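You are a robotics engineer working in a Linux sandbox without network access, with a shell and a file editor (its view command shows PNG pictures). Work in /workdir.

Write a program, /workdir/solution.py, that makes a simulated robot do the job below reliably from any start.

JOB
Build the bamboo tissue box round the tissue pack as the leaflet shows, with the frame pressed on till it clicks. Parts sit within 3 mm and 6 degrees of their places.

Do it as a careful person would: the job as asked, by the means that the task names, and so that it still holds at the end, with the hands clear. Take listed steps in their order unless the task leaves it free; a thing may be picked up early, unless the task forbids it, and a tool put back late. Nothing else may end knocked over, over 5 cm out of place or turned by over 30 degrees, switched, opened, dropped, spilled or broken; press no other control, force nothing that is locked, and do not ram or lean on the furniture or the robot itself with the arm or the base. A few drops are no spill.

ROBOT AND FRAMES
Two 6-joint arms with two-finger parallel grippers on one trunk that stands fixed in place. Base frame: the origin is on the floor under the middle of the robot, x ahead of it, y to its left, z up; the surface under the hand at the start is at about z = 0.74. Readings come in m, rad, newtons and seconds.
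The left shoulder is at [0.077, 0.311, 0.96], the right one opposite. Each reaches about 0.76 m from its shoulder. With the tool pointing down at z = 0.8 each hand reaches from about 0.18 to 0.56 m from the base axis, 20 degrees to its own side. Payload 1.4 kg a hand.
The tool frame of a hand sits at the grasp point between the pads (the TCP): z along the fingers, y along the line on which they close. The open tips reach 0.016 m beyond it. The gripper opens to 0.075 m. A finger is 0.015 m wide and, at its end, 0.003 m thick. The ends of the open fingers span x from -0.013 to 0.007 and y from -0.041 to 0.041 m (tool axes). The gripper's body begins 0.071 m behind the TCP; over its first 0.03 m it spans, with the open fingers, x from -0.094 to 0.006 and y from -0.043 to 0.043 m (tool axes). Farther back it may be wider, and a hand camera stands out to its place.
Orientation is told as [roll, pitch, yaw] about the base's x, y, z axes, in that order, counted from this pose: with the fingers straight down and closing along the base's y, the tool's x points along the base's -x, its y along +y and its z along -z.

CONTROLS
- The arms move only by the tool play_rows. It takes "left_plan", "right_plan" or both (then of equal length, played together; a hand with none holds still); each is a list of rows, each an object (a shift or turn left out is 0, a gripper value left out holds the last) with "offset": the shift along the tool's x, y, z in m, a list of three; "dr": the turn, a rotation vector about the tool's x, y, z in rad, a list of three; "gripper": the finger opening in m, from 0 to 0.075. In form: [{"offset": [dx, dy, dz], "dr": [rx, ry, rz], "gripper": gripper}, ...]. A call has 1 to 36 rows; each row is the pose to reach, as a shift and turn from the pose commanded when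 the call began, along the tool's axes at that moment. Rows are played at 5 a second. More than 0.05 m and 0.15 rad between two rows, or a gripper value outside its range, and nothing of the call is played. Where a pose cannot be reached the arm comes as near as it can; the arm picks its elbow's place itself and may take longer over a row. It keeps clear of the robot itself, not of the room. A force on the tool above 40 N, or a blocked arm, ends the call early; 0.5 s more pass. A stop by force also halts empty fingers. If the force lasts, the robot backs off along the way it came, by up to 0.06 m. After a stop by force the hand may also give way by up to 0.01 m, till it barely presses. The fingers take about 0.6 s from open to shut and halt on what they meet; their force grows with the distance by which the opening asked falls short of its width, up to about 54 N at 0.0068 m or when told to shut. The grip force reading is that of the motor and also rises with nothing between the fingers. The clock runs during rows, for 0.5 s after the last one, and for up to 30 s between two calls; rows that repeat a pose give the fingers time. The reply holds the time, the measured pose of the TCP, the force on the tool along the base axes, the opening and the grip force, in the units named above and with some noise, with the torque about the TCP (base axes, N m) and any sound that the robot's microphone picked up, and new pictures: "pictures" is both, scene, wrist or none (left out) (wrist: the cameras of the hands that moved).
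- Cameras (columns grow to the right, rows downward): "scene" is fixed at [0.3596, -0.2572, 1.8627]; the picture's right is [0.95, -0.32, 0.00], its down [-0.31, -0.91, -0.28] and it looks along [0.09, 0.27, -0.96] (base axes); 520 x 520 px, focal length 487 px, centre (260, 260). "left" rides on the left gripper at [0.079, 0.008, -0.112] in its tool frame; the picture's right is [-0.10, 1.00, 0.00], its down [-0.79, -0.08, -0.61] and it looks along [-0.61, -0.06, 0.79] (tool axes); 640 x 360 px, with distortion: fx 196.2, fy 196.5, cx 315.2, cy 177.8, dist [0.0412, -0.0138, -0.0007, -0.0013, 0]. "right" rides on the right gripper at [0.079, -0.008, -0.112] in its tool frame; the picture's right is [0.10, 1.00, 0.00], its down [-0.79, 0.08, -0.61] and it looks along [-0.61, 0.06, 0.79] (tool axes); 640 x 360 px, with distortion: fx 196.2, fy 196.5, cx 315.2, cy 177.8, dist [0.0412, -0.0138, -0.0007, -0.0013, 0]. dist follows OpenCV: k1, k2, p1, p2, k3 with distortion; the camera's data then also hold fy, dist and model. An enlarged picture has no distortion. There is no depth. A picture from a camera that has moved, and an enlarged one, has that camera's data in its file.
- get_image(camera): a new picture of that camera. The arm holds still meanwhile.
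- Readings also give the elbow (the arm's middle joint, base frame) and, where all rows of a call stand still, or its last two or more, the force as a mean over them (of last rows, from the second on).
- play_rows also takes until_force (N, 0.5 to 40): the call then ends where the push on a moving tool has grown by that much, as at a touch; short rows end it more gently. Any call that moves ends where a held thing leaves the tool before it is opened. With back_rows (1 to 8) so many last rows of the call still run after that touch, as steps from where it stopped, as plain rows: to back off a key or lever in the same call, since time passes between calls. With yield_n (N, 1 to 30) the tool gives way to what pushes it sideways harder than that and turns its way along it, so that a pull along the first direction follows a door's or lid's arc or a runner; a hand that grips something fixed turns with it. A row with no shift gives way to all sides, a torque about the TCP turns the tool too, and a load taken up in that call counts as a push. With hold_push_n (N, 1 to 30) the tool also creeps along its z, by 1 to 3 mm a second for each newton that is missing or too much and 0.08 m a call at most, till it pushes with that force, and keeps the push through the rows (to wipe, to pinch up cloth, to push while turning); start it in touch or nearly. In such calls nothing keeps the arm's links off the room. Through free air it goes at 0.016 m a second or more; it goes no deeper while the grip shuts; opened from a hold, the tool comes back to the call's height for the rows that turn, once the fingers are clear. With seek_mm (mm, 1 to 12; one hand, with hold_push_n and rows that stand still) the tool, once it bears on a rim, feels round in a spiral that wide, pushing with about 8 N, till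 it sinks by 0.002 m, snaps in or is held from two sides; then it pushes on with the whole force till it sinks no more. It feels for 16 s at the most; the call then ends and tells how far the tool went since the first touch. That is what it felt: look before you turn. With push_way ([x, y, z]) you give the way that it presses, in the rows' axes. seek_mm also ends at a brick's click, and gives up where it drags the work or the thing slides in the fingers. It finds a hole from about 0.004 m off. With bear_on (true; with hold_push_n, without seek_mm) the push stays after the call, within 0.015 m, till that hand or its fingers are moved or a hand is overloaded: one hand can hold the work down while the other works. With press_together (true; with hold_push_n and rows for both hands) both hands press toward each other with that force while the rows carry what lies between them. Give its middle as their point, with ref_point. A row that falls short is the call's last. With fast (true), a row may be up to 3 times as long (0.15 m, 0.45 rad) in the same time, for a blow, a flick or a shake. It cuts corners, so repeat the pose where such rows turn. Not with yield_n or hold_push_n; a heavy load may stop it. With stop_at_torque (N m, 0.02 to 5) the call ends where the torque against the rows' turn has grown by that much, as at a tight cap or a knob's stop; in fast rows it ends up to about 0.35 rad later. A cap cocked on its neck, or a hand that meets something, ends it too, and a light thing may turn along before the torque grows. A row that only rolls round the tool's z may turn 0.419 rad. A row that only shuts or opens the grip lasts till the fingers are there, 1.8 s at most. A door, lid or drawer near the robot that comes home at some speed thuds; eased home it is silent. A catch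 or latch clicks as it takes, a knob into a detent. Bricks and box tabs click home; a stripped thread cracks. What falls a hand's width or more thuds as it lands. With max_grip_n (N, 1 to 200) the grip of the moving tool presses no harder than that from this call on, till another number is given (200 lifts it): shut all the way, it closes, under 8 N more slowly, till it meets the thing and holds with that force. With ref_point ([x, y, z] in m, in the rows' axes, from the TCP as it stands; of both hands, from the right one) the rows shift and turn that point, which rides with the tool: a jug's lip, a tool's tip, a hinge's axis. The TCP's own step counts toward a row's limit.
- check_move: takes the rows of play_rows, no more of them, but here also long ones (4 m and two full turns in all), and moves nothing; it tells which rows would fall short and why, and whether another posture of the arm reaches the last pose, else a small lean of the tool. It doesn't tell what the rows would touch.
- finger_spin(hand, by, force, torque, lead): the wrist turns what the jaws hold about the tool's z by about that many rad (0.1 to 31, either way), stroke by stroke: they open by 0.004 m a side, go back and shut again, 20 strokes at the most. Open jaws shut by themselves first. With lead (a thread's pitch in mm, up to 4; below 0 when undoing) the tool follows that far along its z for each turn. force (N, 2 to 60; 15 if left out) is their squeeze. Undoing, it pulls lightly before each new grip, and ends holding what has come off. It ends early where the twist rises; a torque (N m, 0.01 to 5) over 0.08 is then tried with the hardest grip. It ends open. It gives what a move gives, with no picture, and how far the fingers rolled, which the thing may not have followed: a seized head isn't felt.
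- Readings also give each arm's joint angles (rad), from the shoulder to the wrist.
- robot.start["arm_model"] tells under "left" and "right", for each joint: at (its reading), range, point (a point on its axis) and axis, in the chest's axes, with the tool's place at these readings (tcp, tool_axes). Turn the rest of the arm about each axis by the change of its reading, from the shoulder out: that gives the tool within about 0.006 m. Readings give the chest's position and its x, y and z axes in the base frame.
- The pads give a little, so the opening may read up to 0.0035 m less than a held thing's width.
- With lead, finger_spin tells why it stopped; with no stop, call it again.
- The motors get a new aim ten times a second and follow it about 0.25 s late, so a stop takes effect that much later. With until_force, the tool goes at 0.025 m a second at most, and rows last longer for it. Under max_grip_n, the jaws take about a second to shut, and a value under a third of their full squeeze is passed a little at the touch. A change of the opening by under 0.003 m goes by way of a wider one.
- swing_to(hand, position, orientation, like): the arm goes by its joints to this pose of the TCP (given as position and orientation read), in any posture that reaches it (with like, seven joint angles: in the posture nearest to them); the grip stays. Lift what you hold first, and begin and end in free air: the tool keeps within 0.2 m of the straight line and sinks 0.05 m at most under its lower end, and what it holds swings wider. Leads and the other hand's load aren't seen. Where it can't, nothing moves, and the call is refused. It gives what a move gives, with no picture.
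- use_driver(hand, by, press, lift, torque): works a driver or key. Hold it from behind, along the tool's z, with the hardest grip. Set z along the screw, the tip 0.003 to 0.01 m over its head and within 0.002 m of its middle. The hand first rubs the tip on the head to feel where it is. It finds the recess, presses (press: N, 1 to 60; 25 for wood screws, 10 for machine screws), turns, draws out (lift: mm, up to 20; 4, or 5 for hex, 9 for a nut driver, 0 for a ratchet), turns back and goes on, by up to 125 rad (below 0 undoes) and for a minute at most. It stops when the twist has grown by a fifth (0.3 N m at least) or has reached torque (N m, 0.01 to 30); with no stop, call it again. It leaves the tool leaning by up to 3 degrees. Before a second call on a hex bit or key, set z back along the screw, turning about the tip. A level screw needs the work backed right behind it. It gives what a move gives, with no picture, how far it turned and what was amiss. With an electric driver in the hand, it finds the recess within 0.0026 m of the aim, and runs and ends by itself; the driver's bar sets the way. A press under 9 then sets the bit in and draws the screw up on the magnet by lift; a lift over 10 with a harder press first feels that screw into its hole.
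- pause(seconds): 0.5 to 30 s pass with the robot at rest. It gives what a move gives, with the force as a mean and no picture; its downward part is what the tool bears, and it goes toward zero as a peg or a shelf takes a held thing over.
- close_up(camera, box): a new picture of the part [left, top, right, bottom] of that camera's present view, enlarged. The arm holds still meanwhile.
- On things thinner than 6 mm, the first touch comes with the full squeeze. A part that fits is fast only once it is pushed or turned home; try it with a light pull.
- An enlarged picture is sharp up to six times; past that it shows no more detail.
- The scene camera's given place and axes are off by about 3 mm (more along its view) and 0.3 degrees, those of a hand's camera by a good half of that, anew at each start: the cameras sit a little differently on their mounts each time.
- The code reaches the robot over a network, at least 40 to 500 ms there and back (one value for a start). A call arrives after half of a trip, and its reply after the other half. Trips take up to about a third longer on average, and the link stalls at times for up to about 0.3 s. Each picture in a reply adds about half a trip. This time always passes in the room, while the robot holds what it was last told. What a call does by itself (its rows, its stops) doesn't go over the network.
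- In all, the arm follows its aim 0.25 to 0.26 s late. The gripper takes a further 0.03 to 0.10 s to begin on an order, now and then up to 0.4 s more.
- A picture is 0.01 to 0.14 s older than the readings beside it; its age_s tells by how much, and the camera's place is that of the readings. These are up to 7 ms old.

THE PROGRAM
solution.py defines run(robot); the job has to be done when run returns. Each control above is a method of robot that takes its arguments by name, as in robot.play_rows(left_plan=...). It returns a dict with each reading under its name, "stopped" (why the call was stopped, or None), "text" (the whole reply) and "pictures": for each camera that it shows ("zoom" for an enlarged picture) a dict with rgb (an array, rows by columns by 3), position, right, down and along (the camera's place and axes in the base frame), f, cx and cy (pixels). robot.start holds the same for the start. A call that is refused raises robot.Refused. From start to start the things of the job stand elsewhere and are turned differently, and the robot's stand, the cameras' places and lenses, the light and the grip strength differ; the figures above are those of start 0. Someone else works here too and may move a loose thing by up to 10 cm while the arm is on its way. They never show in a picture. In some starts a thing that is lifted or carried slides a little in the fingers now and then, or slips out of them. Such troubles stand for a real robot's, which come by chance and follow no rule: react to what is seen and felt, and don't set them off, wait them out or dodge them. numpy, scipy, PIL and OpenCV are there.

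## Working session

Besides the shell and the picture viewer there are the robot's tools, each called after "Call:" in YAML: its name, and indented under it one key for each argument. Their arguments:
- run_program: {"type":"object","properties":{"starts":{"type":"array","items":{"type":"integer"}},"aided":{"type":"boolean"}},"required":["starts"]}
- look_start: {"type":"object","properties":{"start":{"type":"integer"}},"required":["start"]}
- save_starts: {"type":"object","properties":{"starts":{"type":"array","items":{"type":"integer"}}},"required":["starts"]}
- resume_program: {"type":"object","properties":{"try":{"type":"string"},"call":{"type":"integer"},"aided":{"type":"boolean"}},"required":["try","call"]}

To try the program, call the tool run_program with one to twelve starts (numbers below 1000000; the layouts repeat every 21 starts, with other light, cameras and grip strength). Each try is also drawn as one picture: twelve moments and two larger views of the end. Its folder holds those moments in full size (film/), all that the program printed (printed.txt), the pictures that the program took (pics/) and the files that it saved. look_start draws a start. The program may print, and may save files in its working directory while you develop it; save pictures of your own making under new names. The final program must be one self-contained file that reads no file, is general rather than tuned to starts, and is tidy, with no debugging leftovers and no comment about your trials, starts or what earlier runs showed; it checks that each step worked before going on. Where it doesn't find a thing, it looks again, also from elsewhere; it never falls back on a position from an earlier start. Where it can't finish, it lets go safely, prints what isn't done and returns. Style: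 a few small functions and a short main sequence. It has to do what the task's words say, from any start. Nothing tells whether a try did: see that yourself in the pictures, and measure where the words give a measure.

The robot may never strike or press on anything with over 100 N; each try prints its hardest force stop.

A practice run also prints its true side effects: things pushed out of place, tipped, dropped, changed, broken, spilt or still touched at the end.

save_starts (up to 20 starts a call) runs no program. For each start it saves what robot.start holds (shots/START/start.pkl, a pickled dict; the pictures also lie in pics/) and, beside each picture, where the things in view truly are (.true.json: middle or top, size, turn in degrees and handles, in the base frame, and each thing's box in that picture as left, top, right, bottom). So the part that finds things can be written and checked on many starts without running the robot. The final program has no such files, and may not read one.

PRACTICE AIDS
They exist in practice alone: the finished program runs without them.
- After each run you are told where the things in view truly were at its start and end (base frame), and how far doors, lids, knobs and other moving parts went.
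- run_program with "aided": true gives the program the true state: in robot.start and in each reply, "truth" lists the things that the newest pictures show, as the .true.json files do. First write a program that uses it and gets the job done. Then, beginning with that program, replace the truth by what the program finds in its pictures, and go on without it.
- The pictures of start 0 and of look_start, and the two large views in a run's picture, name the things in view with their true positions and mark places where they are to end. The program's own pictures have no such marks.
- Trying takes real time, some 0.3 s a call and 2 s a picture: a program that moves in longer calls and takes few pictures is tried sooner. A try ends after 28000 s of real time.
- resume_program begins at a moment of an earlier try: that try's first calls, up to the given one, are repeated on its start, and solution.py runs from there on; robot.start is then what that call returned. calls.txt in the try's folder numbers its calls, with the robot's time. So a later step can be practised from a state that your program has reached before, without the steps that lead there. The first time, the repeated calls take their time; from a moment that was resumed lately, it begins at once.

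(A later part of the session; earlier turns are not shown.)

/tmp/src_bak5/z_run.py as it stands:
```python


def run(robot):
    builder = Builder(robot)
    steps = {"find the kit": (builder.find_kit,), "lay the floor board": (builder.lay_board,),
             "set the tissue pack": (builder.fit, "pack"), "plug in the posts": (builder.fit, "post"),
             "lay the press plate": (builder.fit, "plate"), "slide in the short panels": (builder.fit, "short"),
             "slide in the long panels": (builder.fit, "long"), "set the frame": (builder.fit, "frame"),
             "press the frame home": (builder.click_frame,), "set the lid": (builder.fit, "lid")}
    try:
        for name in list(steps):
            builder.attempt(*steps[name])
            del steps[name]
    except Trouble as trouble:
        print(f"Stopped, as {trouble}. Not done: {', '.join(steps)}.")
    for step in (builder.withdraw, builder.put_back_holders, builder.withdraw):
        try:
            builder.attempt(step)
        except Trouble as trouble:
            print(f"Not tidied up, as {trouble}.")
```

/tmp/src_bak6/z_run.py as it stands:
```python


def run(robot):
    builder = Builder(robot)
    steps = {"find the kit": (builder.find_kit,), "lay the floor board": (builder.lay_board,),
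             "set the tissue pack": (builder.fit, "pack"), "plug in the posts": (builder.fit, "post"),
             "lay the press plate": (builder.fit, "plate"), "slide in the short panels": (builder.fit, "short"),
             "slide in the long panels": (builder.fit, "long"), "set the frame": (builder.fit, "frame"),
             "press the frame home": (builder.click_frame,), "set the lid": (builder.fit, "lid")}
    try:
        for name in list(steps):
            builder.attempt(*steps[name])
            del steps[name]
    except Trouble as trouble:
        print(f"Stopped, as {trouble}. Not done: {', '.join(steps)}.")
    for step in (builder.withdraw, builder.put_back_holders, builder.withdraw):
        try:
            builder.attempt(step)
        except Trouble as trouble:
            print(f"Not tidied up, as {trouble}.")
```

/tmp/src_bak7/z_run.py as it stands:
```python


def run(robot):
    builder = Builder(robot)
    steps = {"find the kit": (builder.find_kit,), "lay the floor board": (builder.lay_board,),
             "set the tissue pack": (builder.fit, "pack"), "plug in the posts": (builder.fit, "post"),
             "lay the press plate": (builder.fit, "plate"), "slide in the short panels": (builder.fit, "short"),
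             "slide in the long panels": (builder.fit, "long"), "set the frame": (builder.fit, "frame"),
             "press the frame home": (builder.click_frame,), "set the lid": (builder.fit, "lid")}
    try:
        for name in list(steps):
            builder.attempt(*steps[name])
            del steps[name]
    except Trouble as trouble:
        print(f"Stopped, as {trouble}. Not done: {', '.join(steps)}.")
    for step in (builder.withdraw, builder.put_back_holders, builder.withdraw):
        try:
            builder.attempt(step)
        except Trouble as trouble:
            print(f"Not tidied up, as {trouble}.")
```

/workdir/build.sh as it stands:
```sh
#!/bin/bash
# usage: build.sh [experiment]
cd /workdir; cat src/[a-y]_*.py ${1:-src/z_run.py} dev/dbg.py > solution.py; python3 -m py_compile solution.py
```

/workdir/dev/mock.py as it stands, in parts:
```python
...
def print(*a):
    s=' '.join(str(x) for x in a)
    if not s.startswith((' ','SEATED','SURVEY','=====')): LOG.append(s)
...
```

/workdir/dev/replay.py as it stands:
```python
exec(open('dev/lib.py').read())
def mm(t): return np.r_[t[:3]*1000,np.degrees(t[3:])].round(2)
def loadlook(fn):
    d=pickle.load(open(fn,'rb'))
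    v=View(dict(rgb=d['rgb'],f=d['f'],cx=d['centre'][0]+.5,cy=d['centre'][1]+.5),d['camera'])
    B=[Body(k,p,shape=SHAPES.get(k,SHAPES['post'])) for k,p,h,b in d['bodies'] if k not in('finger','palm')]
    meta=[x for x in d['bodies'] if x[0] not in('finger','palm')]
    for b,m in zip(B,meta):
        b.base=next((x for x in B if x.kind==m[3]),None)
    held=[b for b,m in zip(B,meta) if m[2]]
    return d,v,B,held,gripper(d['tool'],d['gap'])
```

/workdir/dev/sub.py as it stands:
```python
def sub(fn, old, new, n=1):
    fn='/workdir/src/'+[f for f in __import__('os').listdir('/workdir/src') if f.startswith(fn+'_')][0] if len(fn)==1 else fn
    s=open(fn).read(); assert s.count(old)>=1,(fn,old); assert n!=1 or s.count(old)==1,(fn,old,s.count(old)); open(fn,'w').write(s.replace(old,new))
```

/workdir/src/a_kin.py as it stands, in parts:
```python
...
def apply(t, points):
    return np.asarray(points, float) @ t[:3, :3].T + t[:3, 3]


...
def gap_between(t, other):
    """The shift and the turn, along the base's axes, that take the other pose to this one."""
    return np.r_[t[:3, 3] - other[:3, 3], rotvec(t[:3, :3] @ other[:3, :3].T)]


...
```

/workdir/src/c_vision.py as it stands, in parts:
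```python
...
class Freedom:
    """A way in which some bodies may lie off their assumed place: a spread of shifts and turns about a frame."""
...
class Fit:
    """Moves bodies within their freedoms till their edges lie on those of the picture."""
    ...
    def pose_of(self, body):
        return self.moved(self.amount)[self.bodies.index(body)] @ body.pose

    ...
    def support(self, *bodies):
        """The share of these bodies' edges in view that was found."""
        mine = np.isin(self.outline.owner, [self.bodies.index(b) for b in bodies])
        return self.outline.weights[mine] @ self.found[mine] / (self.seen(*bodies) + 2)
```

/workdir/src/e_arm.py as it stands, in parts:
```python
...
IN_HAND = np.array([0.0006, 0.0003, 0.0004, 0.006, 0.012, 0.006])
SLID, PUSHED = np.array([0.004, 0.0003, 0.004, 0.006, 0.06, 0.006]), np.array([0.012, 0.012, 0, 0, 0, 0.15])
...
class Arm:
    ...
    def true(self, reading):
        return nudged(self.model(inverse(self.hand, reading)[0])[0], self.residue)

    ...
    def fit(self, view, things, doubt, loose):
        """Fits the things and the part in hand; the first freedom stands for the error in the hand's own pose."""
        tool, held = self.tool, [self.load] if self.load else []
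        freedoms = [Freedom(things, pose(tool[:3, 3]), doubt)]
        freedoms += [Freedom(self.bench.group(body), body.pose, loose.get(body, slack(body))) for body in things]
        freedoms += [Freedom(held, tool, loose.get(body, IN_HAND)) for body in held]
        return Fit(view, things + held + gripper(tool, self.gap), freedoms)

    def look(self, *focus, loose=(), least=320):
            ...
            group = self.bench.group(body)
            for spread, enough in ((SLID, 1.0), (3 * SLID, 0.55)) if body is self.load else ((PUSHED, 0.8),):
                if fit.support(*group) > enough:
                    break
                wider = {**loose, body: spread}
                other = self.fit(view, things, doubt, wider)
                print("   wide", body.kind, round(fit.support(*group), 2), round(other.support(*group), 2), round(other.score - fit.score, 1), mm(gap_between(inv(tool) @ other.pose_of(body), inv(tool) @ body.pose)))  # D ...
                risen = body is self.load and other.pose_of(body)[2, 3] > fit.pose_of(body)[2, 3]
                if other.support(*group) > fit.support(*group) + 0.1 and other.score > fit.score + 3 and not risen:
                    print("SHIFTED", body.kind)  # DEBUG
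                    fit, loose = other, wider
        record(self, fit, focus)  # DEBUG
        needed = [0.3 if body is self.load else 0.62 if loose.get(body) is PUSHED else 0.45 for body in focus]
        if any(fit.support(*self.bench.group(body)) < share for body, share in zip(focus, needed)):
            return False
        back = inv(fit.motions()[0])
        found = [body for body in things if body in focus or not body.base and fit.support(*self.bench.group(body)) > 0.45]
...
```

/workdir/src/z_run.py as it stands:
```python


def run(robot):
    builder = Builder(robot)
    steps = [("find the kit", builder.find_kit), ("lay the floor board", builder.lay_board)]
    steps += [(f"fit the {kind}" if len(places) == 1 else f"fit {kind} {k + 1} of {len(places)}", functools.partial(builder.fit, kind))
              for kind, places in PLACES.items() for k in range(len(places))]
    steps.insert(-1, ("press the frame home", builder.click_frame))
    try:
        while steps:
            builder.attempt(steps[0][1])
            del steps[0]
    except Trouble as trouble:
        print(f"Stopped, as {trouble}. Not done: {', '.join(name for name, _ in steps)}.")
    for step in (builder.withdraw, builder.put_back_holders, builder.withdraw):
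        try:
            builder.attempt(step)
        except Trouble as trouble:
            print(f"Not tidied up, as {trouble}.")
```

View /tmp/a.jpg

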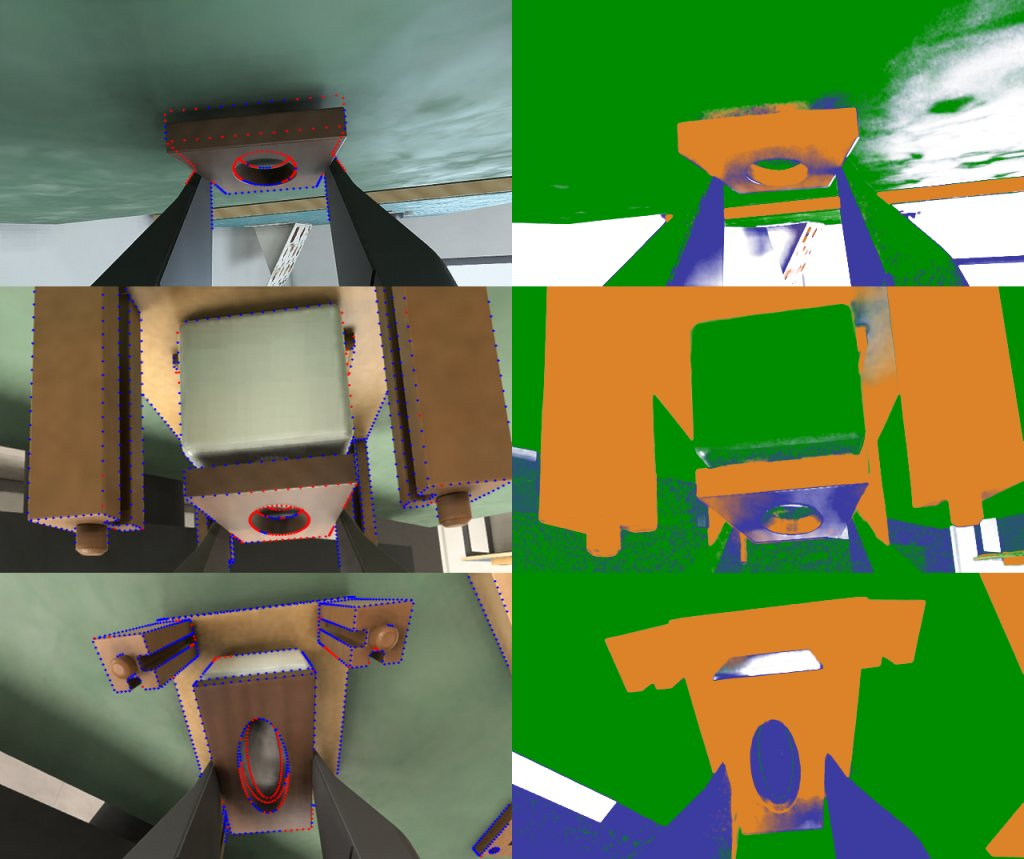

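```bash
cd /workdir; export OMP_NUM_THREADS=1 OPENBLAS_NUM_THREADS=1; cat > /tmp/ed.py <<'EOF'
exec(open('dev/sub.py').read())
sub('e','''if other.support(*group) > fit.support(*group) + 0.1 and other.score > fit.score + 3 and not risen:''','''if other.support(*group) > fit.support(*group) + (0.3 if risen else 0.1) and other.score > fit.score + 3:''')
EOF
python3 /tmp/ed.py; ./build.sh; cat > dev/margins.py <<'EOF'
import glob,re,sys,numpy as np
R={};S={}
for f in sorted(glob.glob(sys.argv[1]+'/out.txt')):
    L=open(f).read().split('\n')
    for i,l in enumerate(L):
        if l.startswith('  look'):
            sup=re.findall(r'\| (\w+) ([\d.]+)/',l.split('||')[0]); held=re.match(r'\s+wide (\w+)',L[i-1] if not L[i-1].startswith('SHIFTED') else L[i-2])
            for k,s in sup:
                R.setdefault((k,'seated' if L[i+1].startswith('SEATED') and k==sup[-1][0] else ''),[]).append((float(s),f[5:-8].replace('_start',':')+':'+l[6:9]))
        m=re.match(r'SEATED (\w+) (\w+) \[(.*)\]',l)
        if m: S.setdefault(m[1],[]).append([float(x) for x in m[3].split()])
for k,v in sorted(R.items()): v.sort(); print(k,len(v),v[:5],'med',v[len(v)//2][0])
np.set_printoptions(precision=1,suppress=True)
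for k,v in S.items(): v=np.array(v); print(k,len(v),'sd',v.std(0),'xy top',np.sort(np.hypot(v[:,0],v[:,1]))[-4:],'z',np.sort(np.abs(v[:,2]))[-3:],'rot',np.sort(np.linalg.norm(v[:,3:],axis=1))[-3:])
EOF
python3 dev/margins.py 'runs/02[36]*' | cut -c1-260
```

```text
('board', '') 1034 [(0.0, '023:24:095'), (0.0, '023:24:096'), (0.0, '023:31:097'), (0.0, '023:31:098'), (0.0, '023:31:099')] med 0.89
('frame', '') 168 [(0.45, '026:111:081'), (0.84, '023:70:097'), (0.87, '023:70:098'), (0.88, '026:103:093'), (0.89, '026:101:090')] med 0.96
('frame', 'seated') 21 [(0.89, '023:44:098'), (0.9, '026:102:093'), (0.9, '026:107:098'), (0.93, '023:71:099'), (0.93, '026:101:093')] med 0.96
('lid', '') 210 [(0.14, '023:46:106'), (0.28, '026:102:102'), (0.64, '026:102:098'), (0.65, '026:106:107'), (0.68, '023:22:110')] med 0.91
('lid', 'seated') 21 [(0.67, '023:57:112'), (0.67, '023:75:103'), (0.67, '026:108:102'), (0.68, '023:37:111'), (0.68, '026:100:103')] med 0.72
('long', '') 235 [(0.56, '026:101:080'), (0.58, '026:101:079'), (0.66, '026:101:072'), (0.66, '026:106:090'), (0.68, '026:106:089')] med 0.89
('long', 'seated') 56 [(0.76, '026:109:094'), (0.78, '026:109:077'), (0.8, '023:46:077'), (0.82, '023:46:089'), (0.86, '023:75:071')] med 0.95
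('pack', '') 208 [(0.17, '026:111:018'), (0.19, '023:22:038'), (0.21, '023:22:037'), (0.27, '023:22:036'), (0.27, '026:104:023')] med 0.95
('pack', 'seated') 23 [(0.75, '026:102:024'), (0.83, '023:75:023'), (0.85, '023:70:024'), (0.88, '023:31:027'), (0.88, '023:71:039')] med 0.94
('plate', '') 184 [(0.0, '023:71:012'), (0.36, '026:102:051'), (0.46, '026:102:053'), (0.47, '026:103:050'), (0.48, '023:30:059')] med 0.94
('plate', 'seated') 22 [(0.53, '026:107:068'), (0.54, '023:44:068'), (0.55, '026:103:051'), (0.56, '023:30:060'), (0.59, '026:101:056')] med 0.69
('post', '') 365 [(0.18, '023:42:035'), (0.26, '023:42:036'), (0.29, '023:42:033'), (0.29, '023:42:034'), (0.76, '023:57:056')] med 0.92
('post', 'seated') 89 [(0.77, '023:70:045'), (0.81, '023:46:033'), (0.84, '026:109:033'), (0.84, '026:111:049'), (0.85, '023:70:039')] med 0.93
('rack', '') 253 [(0.77, '026:110:081'), (0.81, '026:101:063'), (0.82, '026:101:069'), (0.85, '026:101:009'), (0.85, '026:103:076')] med 0.98
('short', '') 180 [(0.67, '026:101:059'), (0.69, '023:44:079'), (0.69, '026:106:082'), (0.74, '026:110:074'), (0.74, '026:110:075')] med 0.89
('short', 'seated') 45 [(0.81, '023:30:072'), (0.82, '023:71:075'), (0.83, '023:24:069'), (0.85, '023:57:083'), (0.87, '026:109:071')] med 0.92
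('stand', '') 155 [(0.42, '026:104:004'), (0.64, '023:30:004'), (0.68, '026:104:001'), (0.7, '026:101:004'), (0.77, '023:70:005')] med 0.97
pack 23 sd [0.8 0.4 0.2 0.2 0.3 0.1] xy top [1.4 1.4 1.5 1.9] z [1.3 1.3 1.4] rot [0.8 0.8 0.8]
post 89 sd [0.6 0.6 1.  0.4 0.4 0.3] xy top [1.6 1.7 1.9 2.2] z [2.3 2.8 4. ] rot [1.3 1.5 1.6]
plate 22 sd [0.7 0.4 0.4 0.2 0.3 0.2] xy top [1.3 1.3 1.4 1.8] z [0.8 0.8 0.9] rot [0.5 0.7 1.2]
short 45 sd [0.5 0.7 0.5 0.3 0.2 0.2] xy top [1.4 1.5 1.7 1.8] z [1.1 1.2 1.3] rot [0.6 0.7 0.8]
long 56 sd [0.4 0.5 0.6 0.2 0.2 0.2] xy top [1.  1.  1.4 1.6] z [1.9 2.3 2.4] rot [0.9 0.9 0.9]
frame 21 sd [0.3 0.7 0.8 0.1 0.2 0.2] xy top [1.  1.  1.1 1.5] z [2.  2.3 2.7] rot [0.5 0.5 0.6]
lid 21 sd [0.5 0.5 0.1 0.1 0.2 0.2] xy top [1.  1.1 1.1 1.7] z [0.3 0.3 0.4] rot [0.4 0.5 0.5]
```

```bash
cd /workdir; cat > /tmp/t.py <<'EOF'
import re,numpy as np
np.set_printoptions(precision=1,suppress=True)
T={100:((-.4,-1.1),(-.4,-1.1),45),101:((.7,-1.2),(.7,-1.2),-135),102:((1.6,1.7),(-.4,-1.3),45),103:((.1,.9),(.1,.9),45),105:((.1,0),(.1,-1),45),106:((-1.4,-1.2),(-.4,.8),-135),107:((-1.1,1),(0,2),-135),108:((.6,-1),(-.4,-1),45),109:((-1,-.2),(-1,-.2),45),110:((.1,-1),(.1,-1),-135),111:((1.6,.7),(.6,-.3),-135)}
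for s,(a,b,yaw) in T.items():
    L=open(f'runs/026_start{s}/out.txt').read().split('\n'); o=f'{s}'
    for k,t in(('pack',a),('plate',b)):
        i=[i for i,l in enumerate(L) if l.startswith('SEATED '+k)][-1]
        e=np.array([float(x) for x in L[i].split('[')[1][:-1].split()])[:2]
        dn=[l for l in L[:i] if l.startswith('   down')][-1]; d=np.array([float(x) for x in dn.split('[')[2].split(']')[0].split()])[:2]
        c,n=np.cos(np.radians(45)),np.sin(np.radians(45)); tt=np.array([[c,n],[-n,c]])@t
        o+=f' | {k} true(45) {tt} seen {e} felt {d}'
    print(o)
EOF
python3 /tmp/t.py; grep -n -B16 "SEATED pack" runs/026_start102/out.txt | cut -c1-200
```

```text
100 | pack true(45) [-1.1 -0.5] seen [ 0.3 -0.3] felt [-0.3 -0.2] | plate true(45) [-1.1 -0.5] seen [ 0.1 -0.5] felt [-0.5 -0.1]
101 | pack true(45) [-0.4 -1.3] seen [0.8 0.3] felt [0.4 0.4] | plate true(45) [-0.4 -1.3] seen [-1.1 -1.4] felt [ 0.3 -0.2]
102 | pack true(45) [2.3 0.1] seen [ 1.2 -0.1] felt [-0.5 -0.3] | plate true(45) [-1.2 -0.6] seen [-1.2 -0.5] felt [0.5 0.6]
103 | pack true(45) [0.7 0.6] seen [ 0.7 -0.7] felt [ 0.2 -0.4] | plate true(45) [0.7 0.6] seen [-0.3 -0.2] felt [ 0.2 -0.6]
105 | pack true(45) [ 0.1 -0.1] seen [1.1 0.4] felt [0.5 0.4] | plate true(45) [-0.6 -0.8] seen [-0.5  0.2] felt [-0.5 -0.1]
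106 | pack true(45) [-1.8  0.1] seen [-0.4  0.3] felt [-0.4 -0.2] | plate true(45) [0.3 0.8] seen [ 1.3 -0.1] felt [-0.1 -0.2]
107 | pack true(45) [-0.1  1.5] seen [-0.  1.] felt [0.6 0.8] | plate true(45) [1.4 1.4] seen [1.  0.3] felt [-0.5  0.6]
108 | pack true(45) [-0.3 -1.1] seen [ 1.3 -0.5] felt [0.4 0.2] | plate true(45) [-1.  -0.4] seen [ 0.2 -0.4] felt [-0.3 -0.2]
109 | pack true(45) [-0.8  0.6] seen [-0.1  0.3] felt [0.1 1. ] | plate true(45) [-0.8  0.6] seen [0.2 0.3] felt [-0.2  0.2]
110 | pack true(45) [-0.6 -0.8] seen [ 0.6 -0.2] felt [-0.3  0.3] | plate true(45) [-0.6 -0.8] seen [ 0.5 -0.4] felt [ 0.5 -0. ]
111 | pack true(45) [ 1.6 -0.6] seen [ 0.2 -0.3] felt [0.3 0.1] | plate true(45) [ 0.2 -0.6] seen [ 1.3 -0.5] felt [-0.5  0. ]
106-  look021 l tool [-0.5  0.5 -0.8  0.1  0.3 -0.1] | pack 0.81/62 [ 0.3 -0.1  1.9  0.2  0.3 -0.1]
107-    #114 t268.3 play_ l n33  [0.3105, -0.0131, 0.8287] F [-0.7, 0.6, 0.6] gap 0.0578 20.7 
108-   wide pack 0.82 0.83 8.3 [-1.4  0.  -1.6 -0.   0.5  0. ]
109-  look022 l tool [-1.1 -0.7 -0.2  0.  -0.7  0. ] | board 0.92/88 [ 0.6  0.3 -0.   0.  -0.   0. ] | pack 0.82/58 [-0.3 -0.2  1.9  0.3 -0.3 -0. ]
110-    #117 t272.0 play_ l n5  [0.3106, -0.0097, 0.8072] F [-0.7, 0.5, 0.0] gap 0.0578 19.8 
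111-   wide pack 0.75 0.77 8.9 [-1.4  0.  -1.7 -0.   0.5  0.1]
112-  look023 l tool [-0.3 -0.6 -0.1  0.1 -0.4  0. ] | board 0.91/116 [ 0.2  0.3  0.   0.  -0.   0. ] | pack 0.75/59 [-0.4 -0.3  1.9  0.2 -0.3 -0.1]
113-    #120 t274.9 play_ l n1  [0.3123, -0.0111, 0.8053] F [-4.4, 1.7, 0.5] gap 0.0578 19.8 
114-   tried [-0.4  0.8 -0.1] grip [-2.4 -0.1 -1.5 -0.   0.2  0.1]
115-    #121 t276.2 play_ l n3  [0.3112, -0.0105, 0.7979] F [0.9, -0.3, 2.6] gap 0.0578 20.5 
116-   down -1 top 0.6 off [0. 0. 0.] [-0.1 -0.5  0.4 -0.2  0.1 -0.1] [ 0.9 -0.3  2.6]
117-    #122 t277.1 play_ l n1 {'until_force': 15} [0.3117, -0.0104, 0.7973] F [-1.6, 0.5, 4.6] gap 0.0578 20.8 
118-   down -2 top 0.1 off [0. 0. 0.] [-0.5 -0.3 -0.2 -0.3  0.1 -0. ] [-1.6  0.5  4.6]
119-    #123 t278.2 play_ l n1  [0.3113, -0.0107, 0.7956] F [-1.3, 0.5, 0.2] gap 0.0714 0.1 
120-    #124 t279.6 play_ l n3  [0.3111, -0.01, 0.825] F [0.4, -0.7, -0.8] gap 0.0714 0.1 
121-  look024 l tool [ 0.7  0.1 -0.6  0.   0.1  0. ] | board 0.95/91 [-0.4 -0.   0.  -0.   0.  -0. ] | pack 0.75/88 [ 0.5  0.7 -0.5  0.   0.1 -0.3]
122:SEATED pack True [ 1.2 -0.1 -0.5  0.1  0.1 -0.2]
```

```bash
cd /workdir; export OMP_NUM_THREADS=1 OPENBLAS_NUM_THREADS=1; cat > /tmp/t.py <<'EOF'
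exec(open('dev/replay.py').read())
k=sys.argv[1]; R=[]
for run_ in sorted(glob.glob('runs/02[2356]*')):
    L=open(run_+'/out.txt').read().split('\n')
    I=[i for i,l in enumerate(L) if l.startswith('SEATED '+k+' True')]
    if not I: continue
    i=I[0]; e=np.array([float(x) for x in L[i].split('[')[1][:-1].split()])
    j=[j for j in range(i) if L[j].startswith('   down')][-1]; dn=np.array([float(x) for x in L[j].split('[')[2].split(']')[0].split()])
    lk=[l for l in L[:j] if l.startswith('  look')][-1]
    try: d,v,B,held,G=loadlook(f'{run_}/{lk[2:9]}.pkl')
    except Exception: continue
    p=held[0]; F=[Fit(v,B+G,[Freedom([p],d['tool'],s)]) for s in(IN_HAND/10,SLID)]
    sh=mm(gap_between(inv(p.pose)@F[1].pose_of(p),np.eye(4)))
    # the seated look again, with a wide prior
    d,v,B,held,G=loadlook(f'{run_}/{L[i-1][2:9]}.pkl'); p=[b for b in B if b.kind==k][0]
    f=Fit(v,B+G,[Freedom([p],p.pose,np.array([.004,.002,0,0,0,.03]))]); s2=mm(gap_between(inv(p.pose)@f.pose_of(p),np.eye(4)))
    tilt=math.acos(min(1,-d['tool'][2,2])); cam=apply(inv(p.pose),d['camera'][:3,3])
    R.append((sh[0],e[0]-dn[0],F[1].score-F[0].score))
    print(run_[5:],'wide',sh[[0,2]],'gain',round(R[-1][2],1),'seen-felt',round(R[-1][1],1),'seen',e[[0,2]],'flat',round(s2[0],1),'tilt',round(tilt,2),'camx',round(cam[0]*1000))
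R=np.array(R); print('corr',np.corrcoef(R[:,0],R[:,1])[0,1],R.std(0),R.mean(0))
EOF
python3 /tmp/t.py pack > /tmp/o1.txt & python3 /tmp/t.py plate > /tmp/o2.txt; wait; cat /tmp/o1.txt; tail -1 /tmp/o2.txt; awk '{ if ($0 ~ /gain ([4-9]|[1-9][0-9])\./) print }' /tmp/o2.txt
```

```text
023_start22 wide [-0. -0.] gain 0.1 seen-felt 2.6 seen [ 1.7 -1. ] flat -0.0 tilt 0.6 camx 111
023_start24 wide [-0.02  0.36] gain 0.1 seen-felt -1.2 seen [-1.4 -1. ] flat -0.0 tilt 0.01 camx -80
023_start30 wide [ 0.25 -0.31] gain 5.9 seen-felt -0.2 seen [ 0.2 -1. ] flat 0.0 tilt 0.38 camx -120
023_start31 wide [-0.01  0.24] gain 0.1 seen-felt -0.2 seen [-0.6 -1.2] flat -0.0 tilt 0.01 camx -75
023_start37 wide [ 0.01 -0.02] gain 0.0 seen-felt -0.3 seen [ 0.3 -1.1] flat -0.0 tilt 0.0 camx -78
023_start42 wide [0.01 0.03] gain -0.0 seen-felt 1.9 seen [ 1.5 -1.3] flat 0.0 tilt 0.0 camx -76
023_start44 wide [-0.02  0.07] gain 0.3 seen-felt -0.5 seen [-1.  -1.2] flat -0.0 tilt 0.0 camx -80
023_start46 wide [-0.   -0.03] gain 0.0 seen-felt 0.7 seen [ 1.2 -1.4] flat -0.0 tilt 0.0 camx -76
023_start57 wide [0.01 0.27] gain 0.2 seen-felt 0.1 seen [ 0.6 -1.3] flat 0.0 tilt 0.01 camx -78
023_start70 wide [-0.01  0.05] gain 0.7 seen-felt 2.0 seen [ 1.2 -1. ] flat -0.1 tilt 0.4 camx 123
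023_start71 wide [ 0.03 -0.02] gain 0.1 seen-felt 0.8 seen [ 0.1 -1. ] flat 0.0 tilt 0.41 camx -124
023_start75 wide [-0.16  0.1 ] gain -0.0 seen-felt 1.2 seen [ 0.3 -0.4] flat -0.6 tilt 0.71 camx -142
025_start25 wide [-0.   -0.05] gain -0.0 seen-felt 0.7 seen [ 1.  -1.2] flat -0.0 tilt 0.0 camx -75
025_start26 wide [-0.01  0.19] gain 0.0 seen-felt 0.7 seen [ 1.5 -1.2] flat 0.0 tilt 0.01 camx -77
025_start32 wide [-0.01  0.04] gain 0.0 seen-felt 0.7 seen [ 0.5 -1. ] flat 0.0 tilt 0.19 camx -98
025_start33 wide [0.13 0.14] gain 0.5 seen-felt -1.0 seen [-0.4 -0.9] flat -0.1 tilt 0.55 camx 133
025_start34 wide [-0.    0.16] gain -0.1 seen-felt -1.6 seen [-1.3 -1.1] flat -0.0 tilt 0.0 camx -80
025_start35 wide [0.   0.09] gain -0.1 seen-felt 0.6 seen [ 0.4 -1.1] flat 0.0 tilt 0.01 camx -74
025_start39 wide [0.01 0.14] gain -0.8 seen-felt 0.5 seen [ 0.2 -1. ] flat -0.0 tilt 0.0 camx -78
025_start40 wide [-0.01  0.09] gain 0.0 seen-felt -0.8 seen [ 0.  -1.2] flat -0.0 tilt 0.0 camx -75
025_start45 wide [0.   0.09] gain 0.0 seen-felt 0.2 seen [ 0.7 -1.2] flat -0.0 tilt 0.0 camx -73
025_start48 wide [-0.05 -0.25] gain -0.5 seen-felt -1.0 seen [-0.9 -1.2] flat 0.0 tilt 0.19 camx -58
026_start100 wide [-0.01  0.09] gain 0.8 seen-felt 0.6 seen [ 0.3 -1.2] flat -0.0 tilt 0.01 camx -77
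026_start101 wide [-0.02  0.06] gain 0.0 seen-felt 0.4 seen [ 0.8 -1.1] flat 0.0 tilt 0.21 camx -99
026_start102 wide [-0.44  0.24] gain 0.9 seen-felt 1.7 seen [ 1.2 -0.5] flat 0.0 tilt 0.71 camx -141
026_start103 wide [-0.06  0.15] gain 0.1 seen-felt 0.5 seen [ 0.7 -1.2] flat 0.0 tilt 0.2 camx -100
026_start105 wide [-0.01  0.08] gain -0.9 seen-felt 0.6 seen [ 1.1 -1.1] flat 0.0 tilt 0.0 camx -76
026_start106 wide [-0.08  0.13] gain -0.2 seen-felt 0.0 seen [-0.4 -1. ] flat 0.0 tilt 0.4 camx -119
026_start107 wide [-0.01  0.21] gain -0.8 seen-felt -0.6 seen [-0.  -1.2] flat -0.0 tilt 0.01 camx -76
026_start108 wide [ 0.02 -0.18] gain -0.2 seen-felt 0.9 seen [ 1.3 -1.2] flat 0.0 tilt 0.01 camx -78
026_start109 wide [0.01 0.02] gain -0.2 seen-felt -0.2 seen [-0.1 -1.3] flat -0.0 tilt 0.01 camx -81
026_start110 wide [ 0.   -0.05] gain 0.8 seen-felt 0.9 seen [ 0.6 -1.2] flat 0.0 tilt 0.01 camx -79
026_start111 wide [0.07 0.25] gain 0.1 seen-felt -0.1 seen [ 0.2 -1.1] flat 0.0 tilt 0.2 camx 103
corr -0.30767697407275985 [0.098 0.934 1.088] [-0.012  0.321  0.213]
corr 0.21666124572944803 [0.199 0.847 4.024] [0.157 0.165 0.723]
023_start71 wide [ 0.47 -1.02] gain 11.7 seen-felt -0.3 seen [0.2 0.6] flat 0.0 tilt 0.01 camx -85
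```

```bash
cd /workdir; cat > /tmp/t.py <<'EOF'
import re,numpy as np,pickle
np.set_printoptions(precision=1,suppress=True)
T={100:((-.4,-1.1),(-.4,-1.1)),101:((.7,-1.2),(.7,-1.2)),102:((1.6,1.7),(-.4,-1.3)),103:((.1,.9),(.1,.9)),105:((.1,0),(.1,-1)),106:((-1.4,-1.2),(-.4,.8)),107:((-1.1,1),(0,2)),108:((.6,-1),(-.4,-1)),109:((-1,-.2),(-1,-.2)),110:((.1,-1),(.1,-1)),111:((1.6,.7),(.6,-.3))}
for n,k in enumerate(('pack','plate')):
  R=[]
  for s,ab in T.items():
    L=open(f'runs/026_start{s}/out.txt').read().split('\n')
    i=[i for i,l in enumerate(L) if l.startswith('SEATED '+k)][-1]
    e=np.array([float(x) for x in L[i].split('[')[1][:-1].split()])[:2]
    dn=[l for l in L[:i] if l.startswith('   down')][-1]; d=np.array([float(x) for x in dn.split('[')[2].split(']')[0].split()])[:2]
    D=pickle.load(open(f'runs/026_start{s}/{L[i-1][2:9]}.pkl','rb')); P=[p for kk,p,_,_ in D['bodies'] if kk==k][0]; Bd=[p for kk,p,_,_ in D['bodies'] if kk=='board'][0]
    t=P[:2,:2].T@ab[n]; sg=np.sign((np.linalg.inv(P)@D['camera'])[0,3]); bs=np.sign(P[:2,0]@Bd[:2,0])
    R.append((-sg*t[0],-sg*bs*e[0],-sg*d[0])); print(k,s,'away from camera: true, seen, felt',np.array(R[-1]),'tilt',round(float(np.arccos(min(1,-D['tool'][2,2]))),2))
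  R=np.array(R); print('true-seen',(R[:,0]-R[:,1]).mean().round(2),(R[:,0]-R[:,1]).std().round(2),'true-felt',(R[:,0]-R[:,2]).mean().round(2),(R[:,0]-R[:,2]).std().round(2))
EOF
python3 /tmp/t.py
```

```text
pack 100 away from camera: true, seen, felt [-1.1  0.3 -0.3] tilt 0.01
pack 101 away from camera: true, seen, felt [-0.3  0.8  0.4] tilt 0.21
pack 102 away from camera: true, seen, felt [-2.3 -1.2 -0.5] tilt 0.71
pack 103 away from camera: true, seen, felt [-0.7  0.7  0.2] tilt 0.2
pack 105 away from camera: true, seen, felt [0.1 1.1 0.5] tilt 0.0
pack 106 away from camera: true, seen, felt [-1.8 -0.4 -0.4] tilt 0.4
pack 107 away from camera: true, seen, felt [-0.1 -0.   0.6] tilt 0.01
pack 108 away from camera: true, seen, felt [-0.3  1.3  0.4] tilt 0.01
pack 109 away from camera: true, seen, felt [-0.8 -0.1  0.1] tilt 0.01
pack 110 away from camera: true, seen, felt [-0.6  0.6 -0.3] tilt 0.01
pack 111 away from camera: true, seen, felt [-1.6 -0.2 -0.3] tilt 0.2
true-seen -1.14 0.41 true-felt -0.92 0.43
plate 100 away from camera: true, seen, felt [-1.1  0.1 -0.5] tilt 0.01
plate 101 away from camera: true, seen, felt [0.4 1.1 0.3] tilt 0.7
plate 102 away from camera: true, seen, felt [1.2 1.2 0.5] tilt 0.8
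plate 103 away from camera: true, seen, felt [-0.7 -0.3  0.2] tilt 0.01
plate 105 away from camera: true, seen, felt [ 0.6  0.5 -0.5] tilt 0.55
plate 106 away from camera: true, seen, felt [ 0.3  1.3 -0.1] tilt 0.01
plate 107 away from camera: true, seen, felt [-1.4 -1.   0.5] tilt 0.2
plate 108 away from camera: true, seen, felt [-1.   0.2 -0.3] tilt 0.4
plate 109 away from camera: true, seen, felt [-0.8  0.2 -0.2] tilt 0.01
plate 110 away from camera: true, seen, felt [-0.6  0.5  0.5] tilt 0.2
plate 111 away from camera: true, seen, felt [ 0.2  1.3 -0.5] tilt 0.4
true-seen -0.73 0.46 true-felt -0.26 0.89
```

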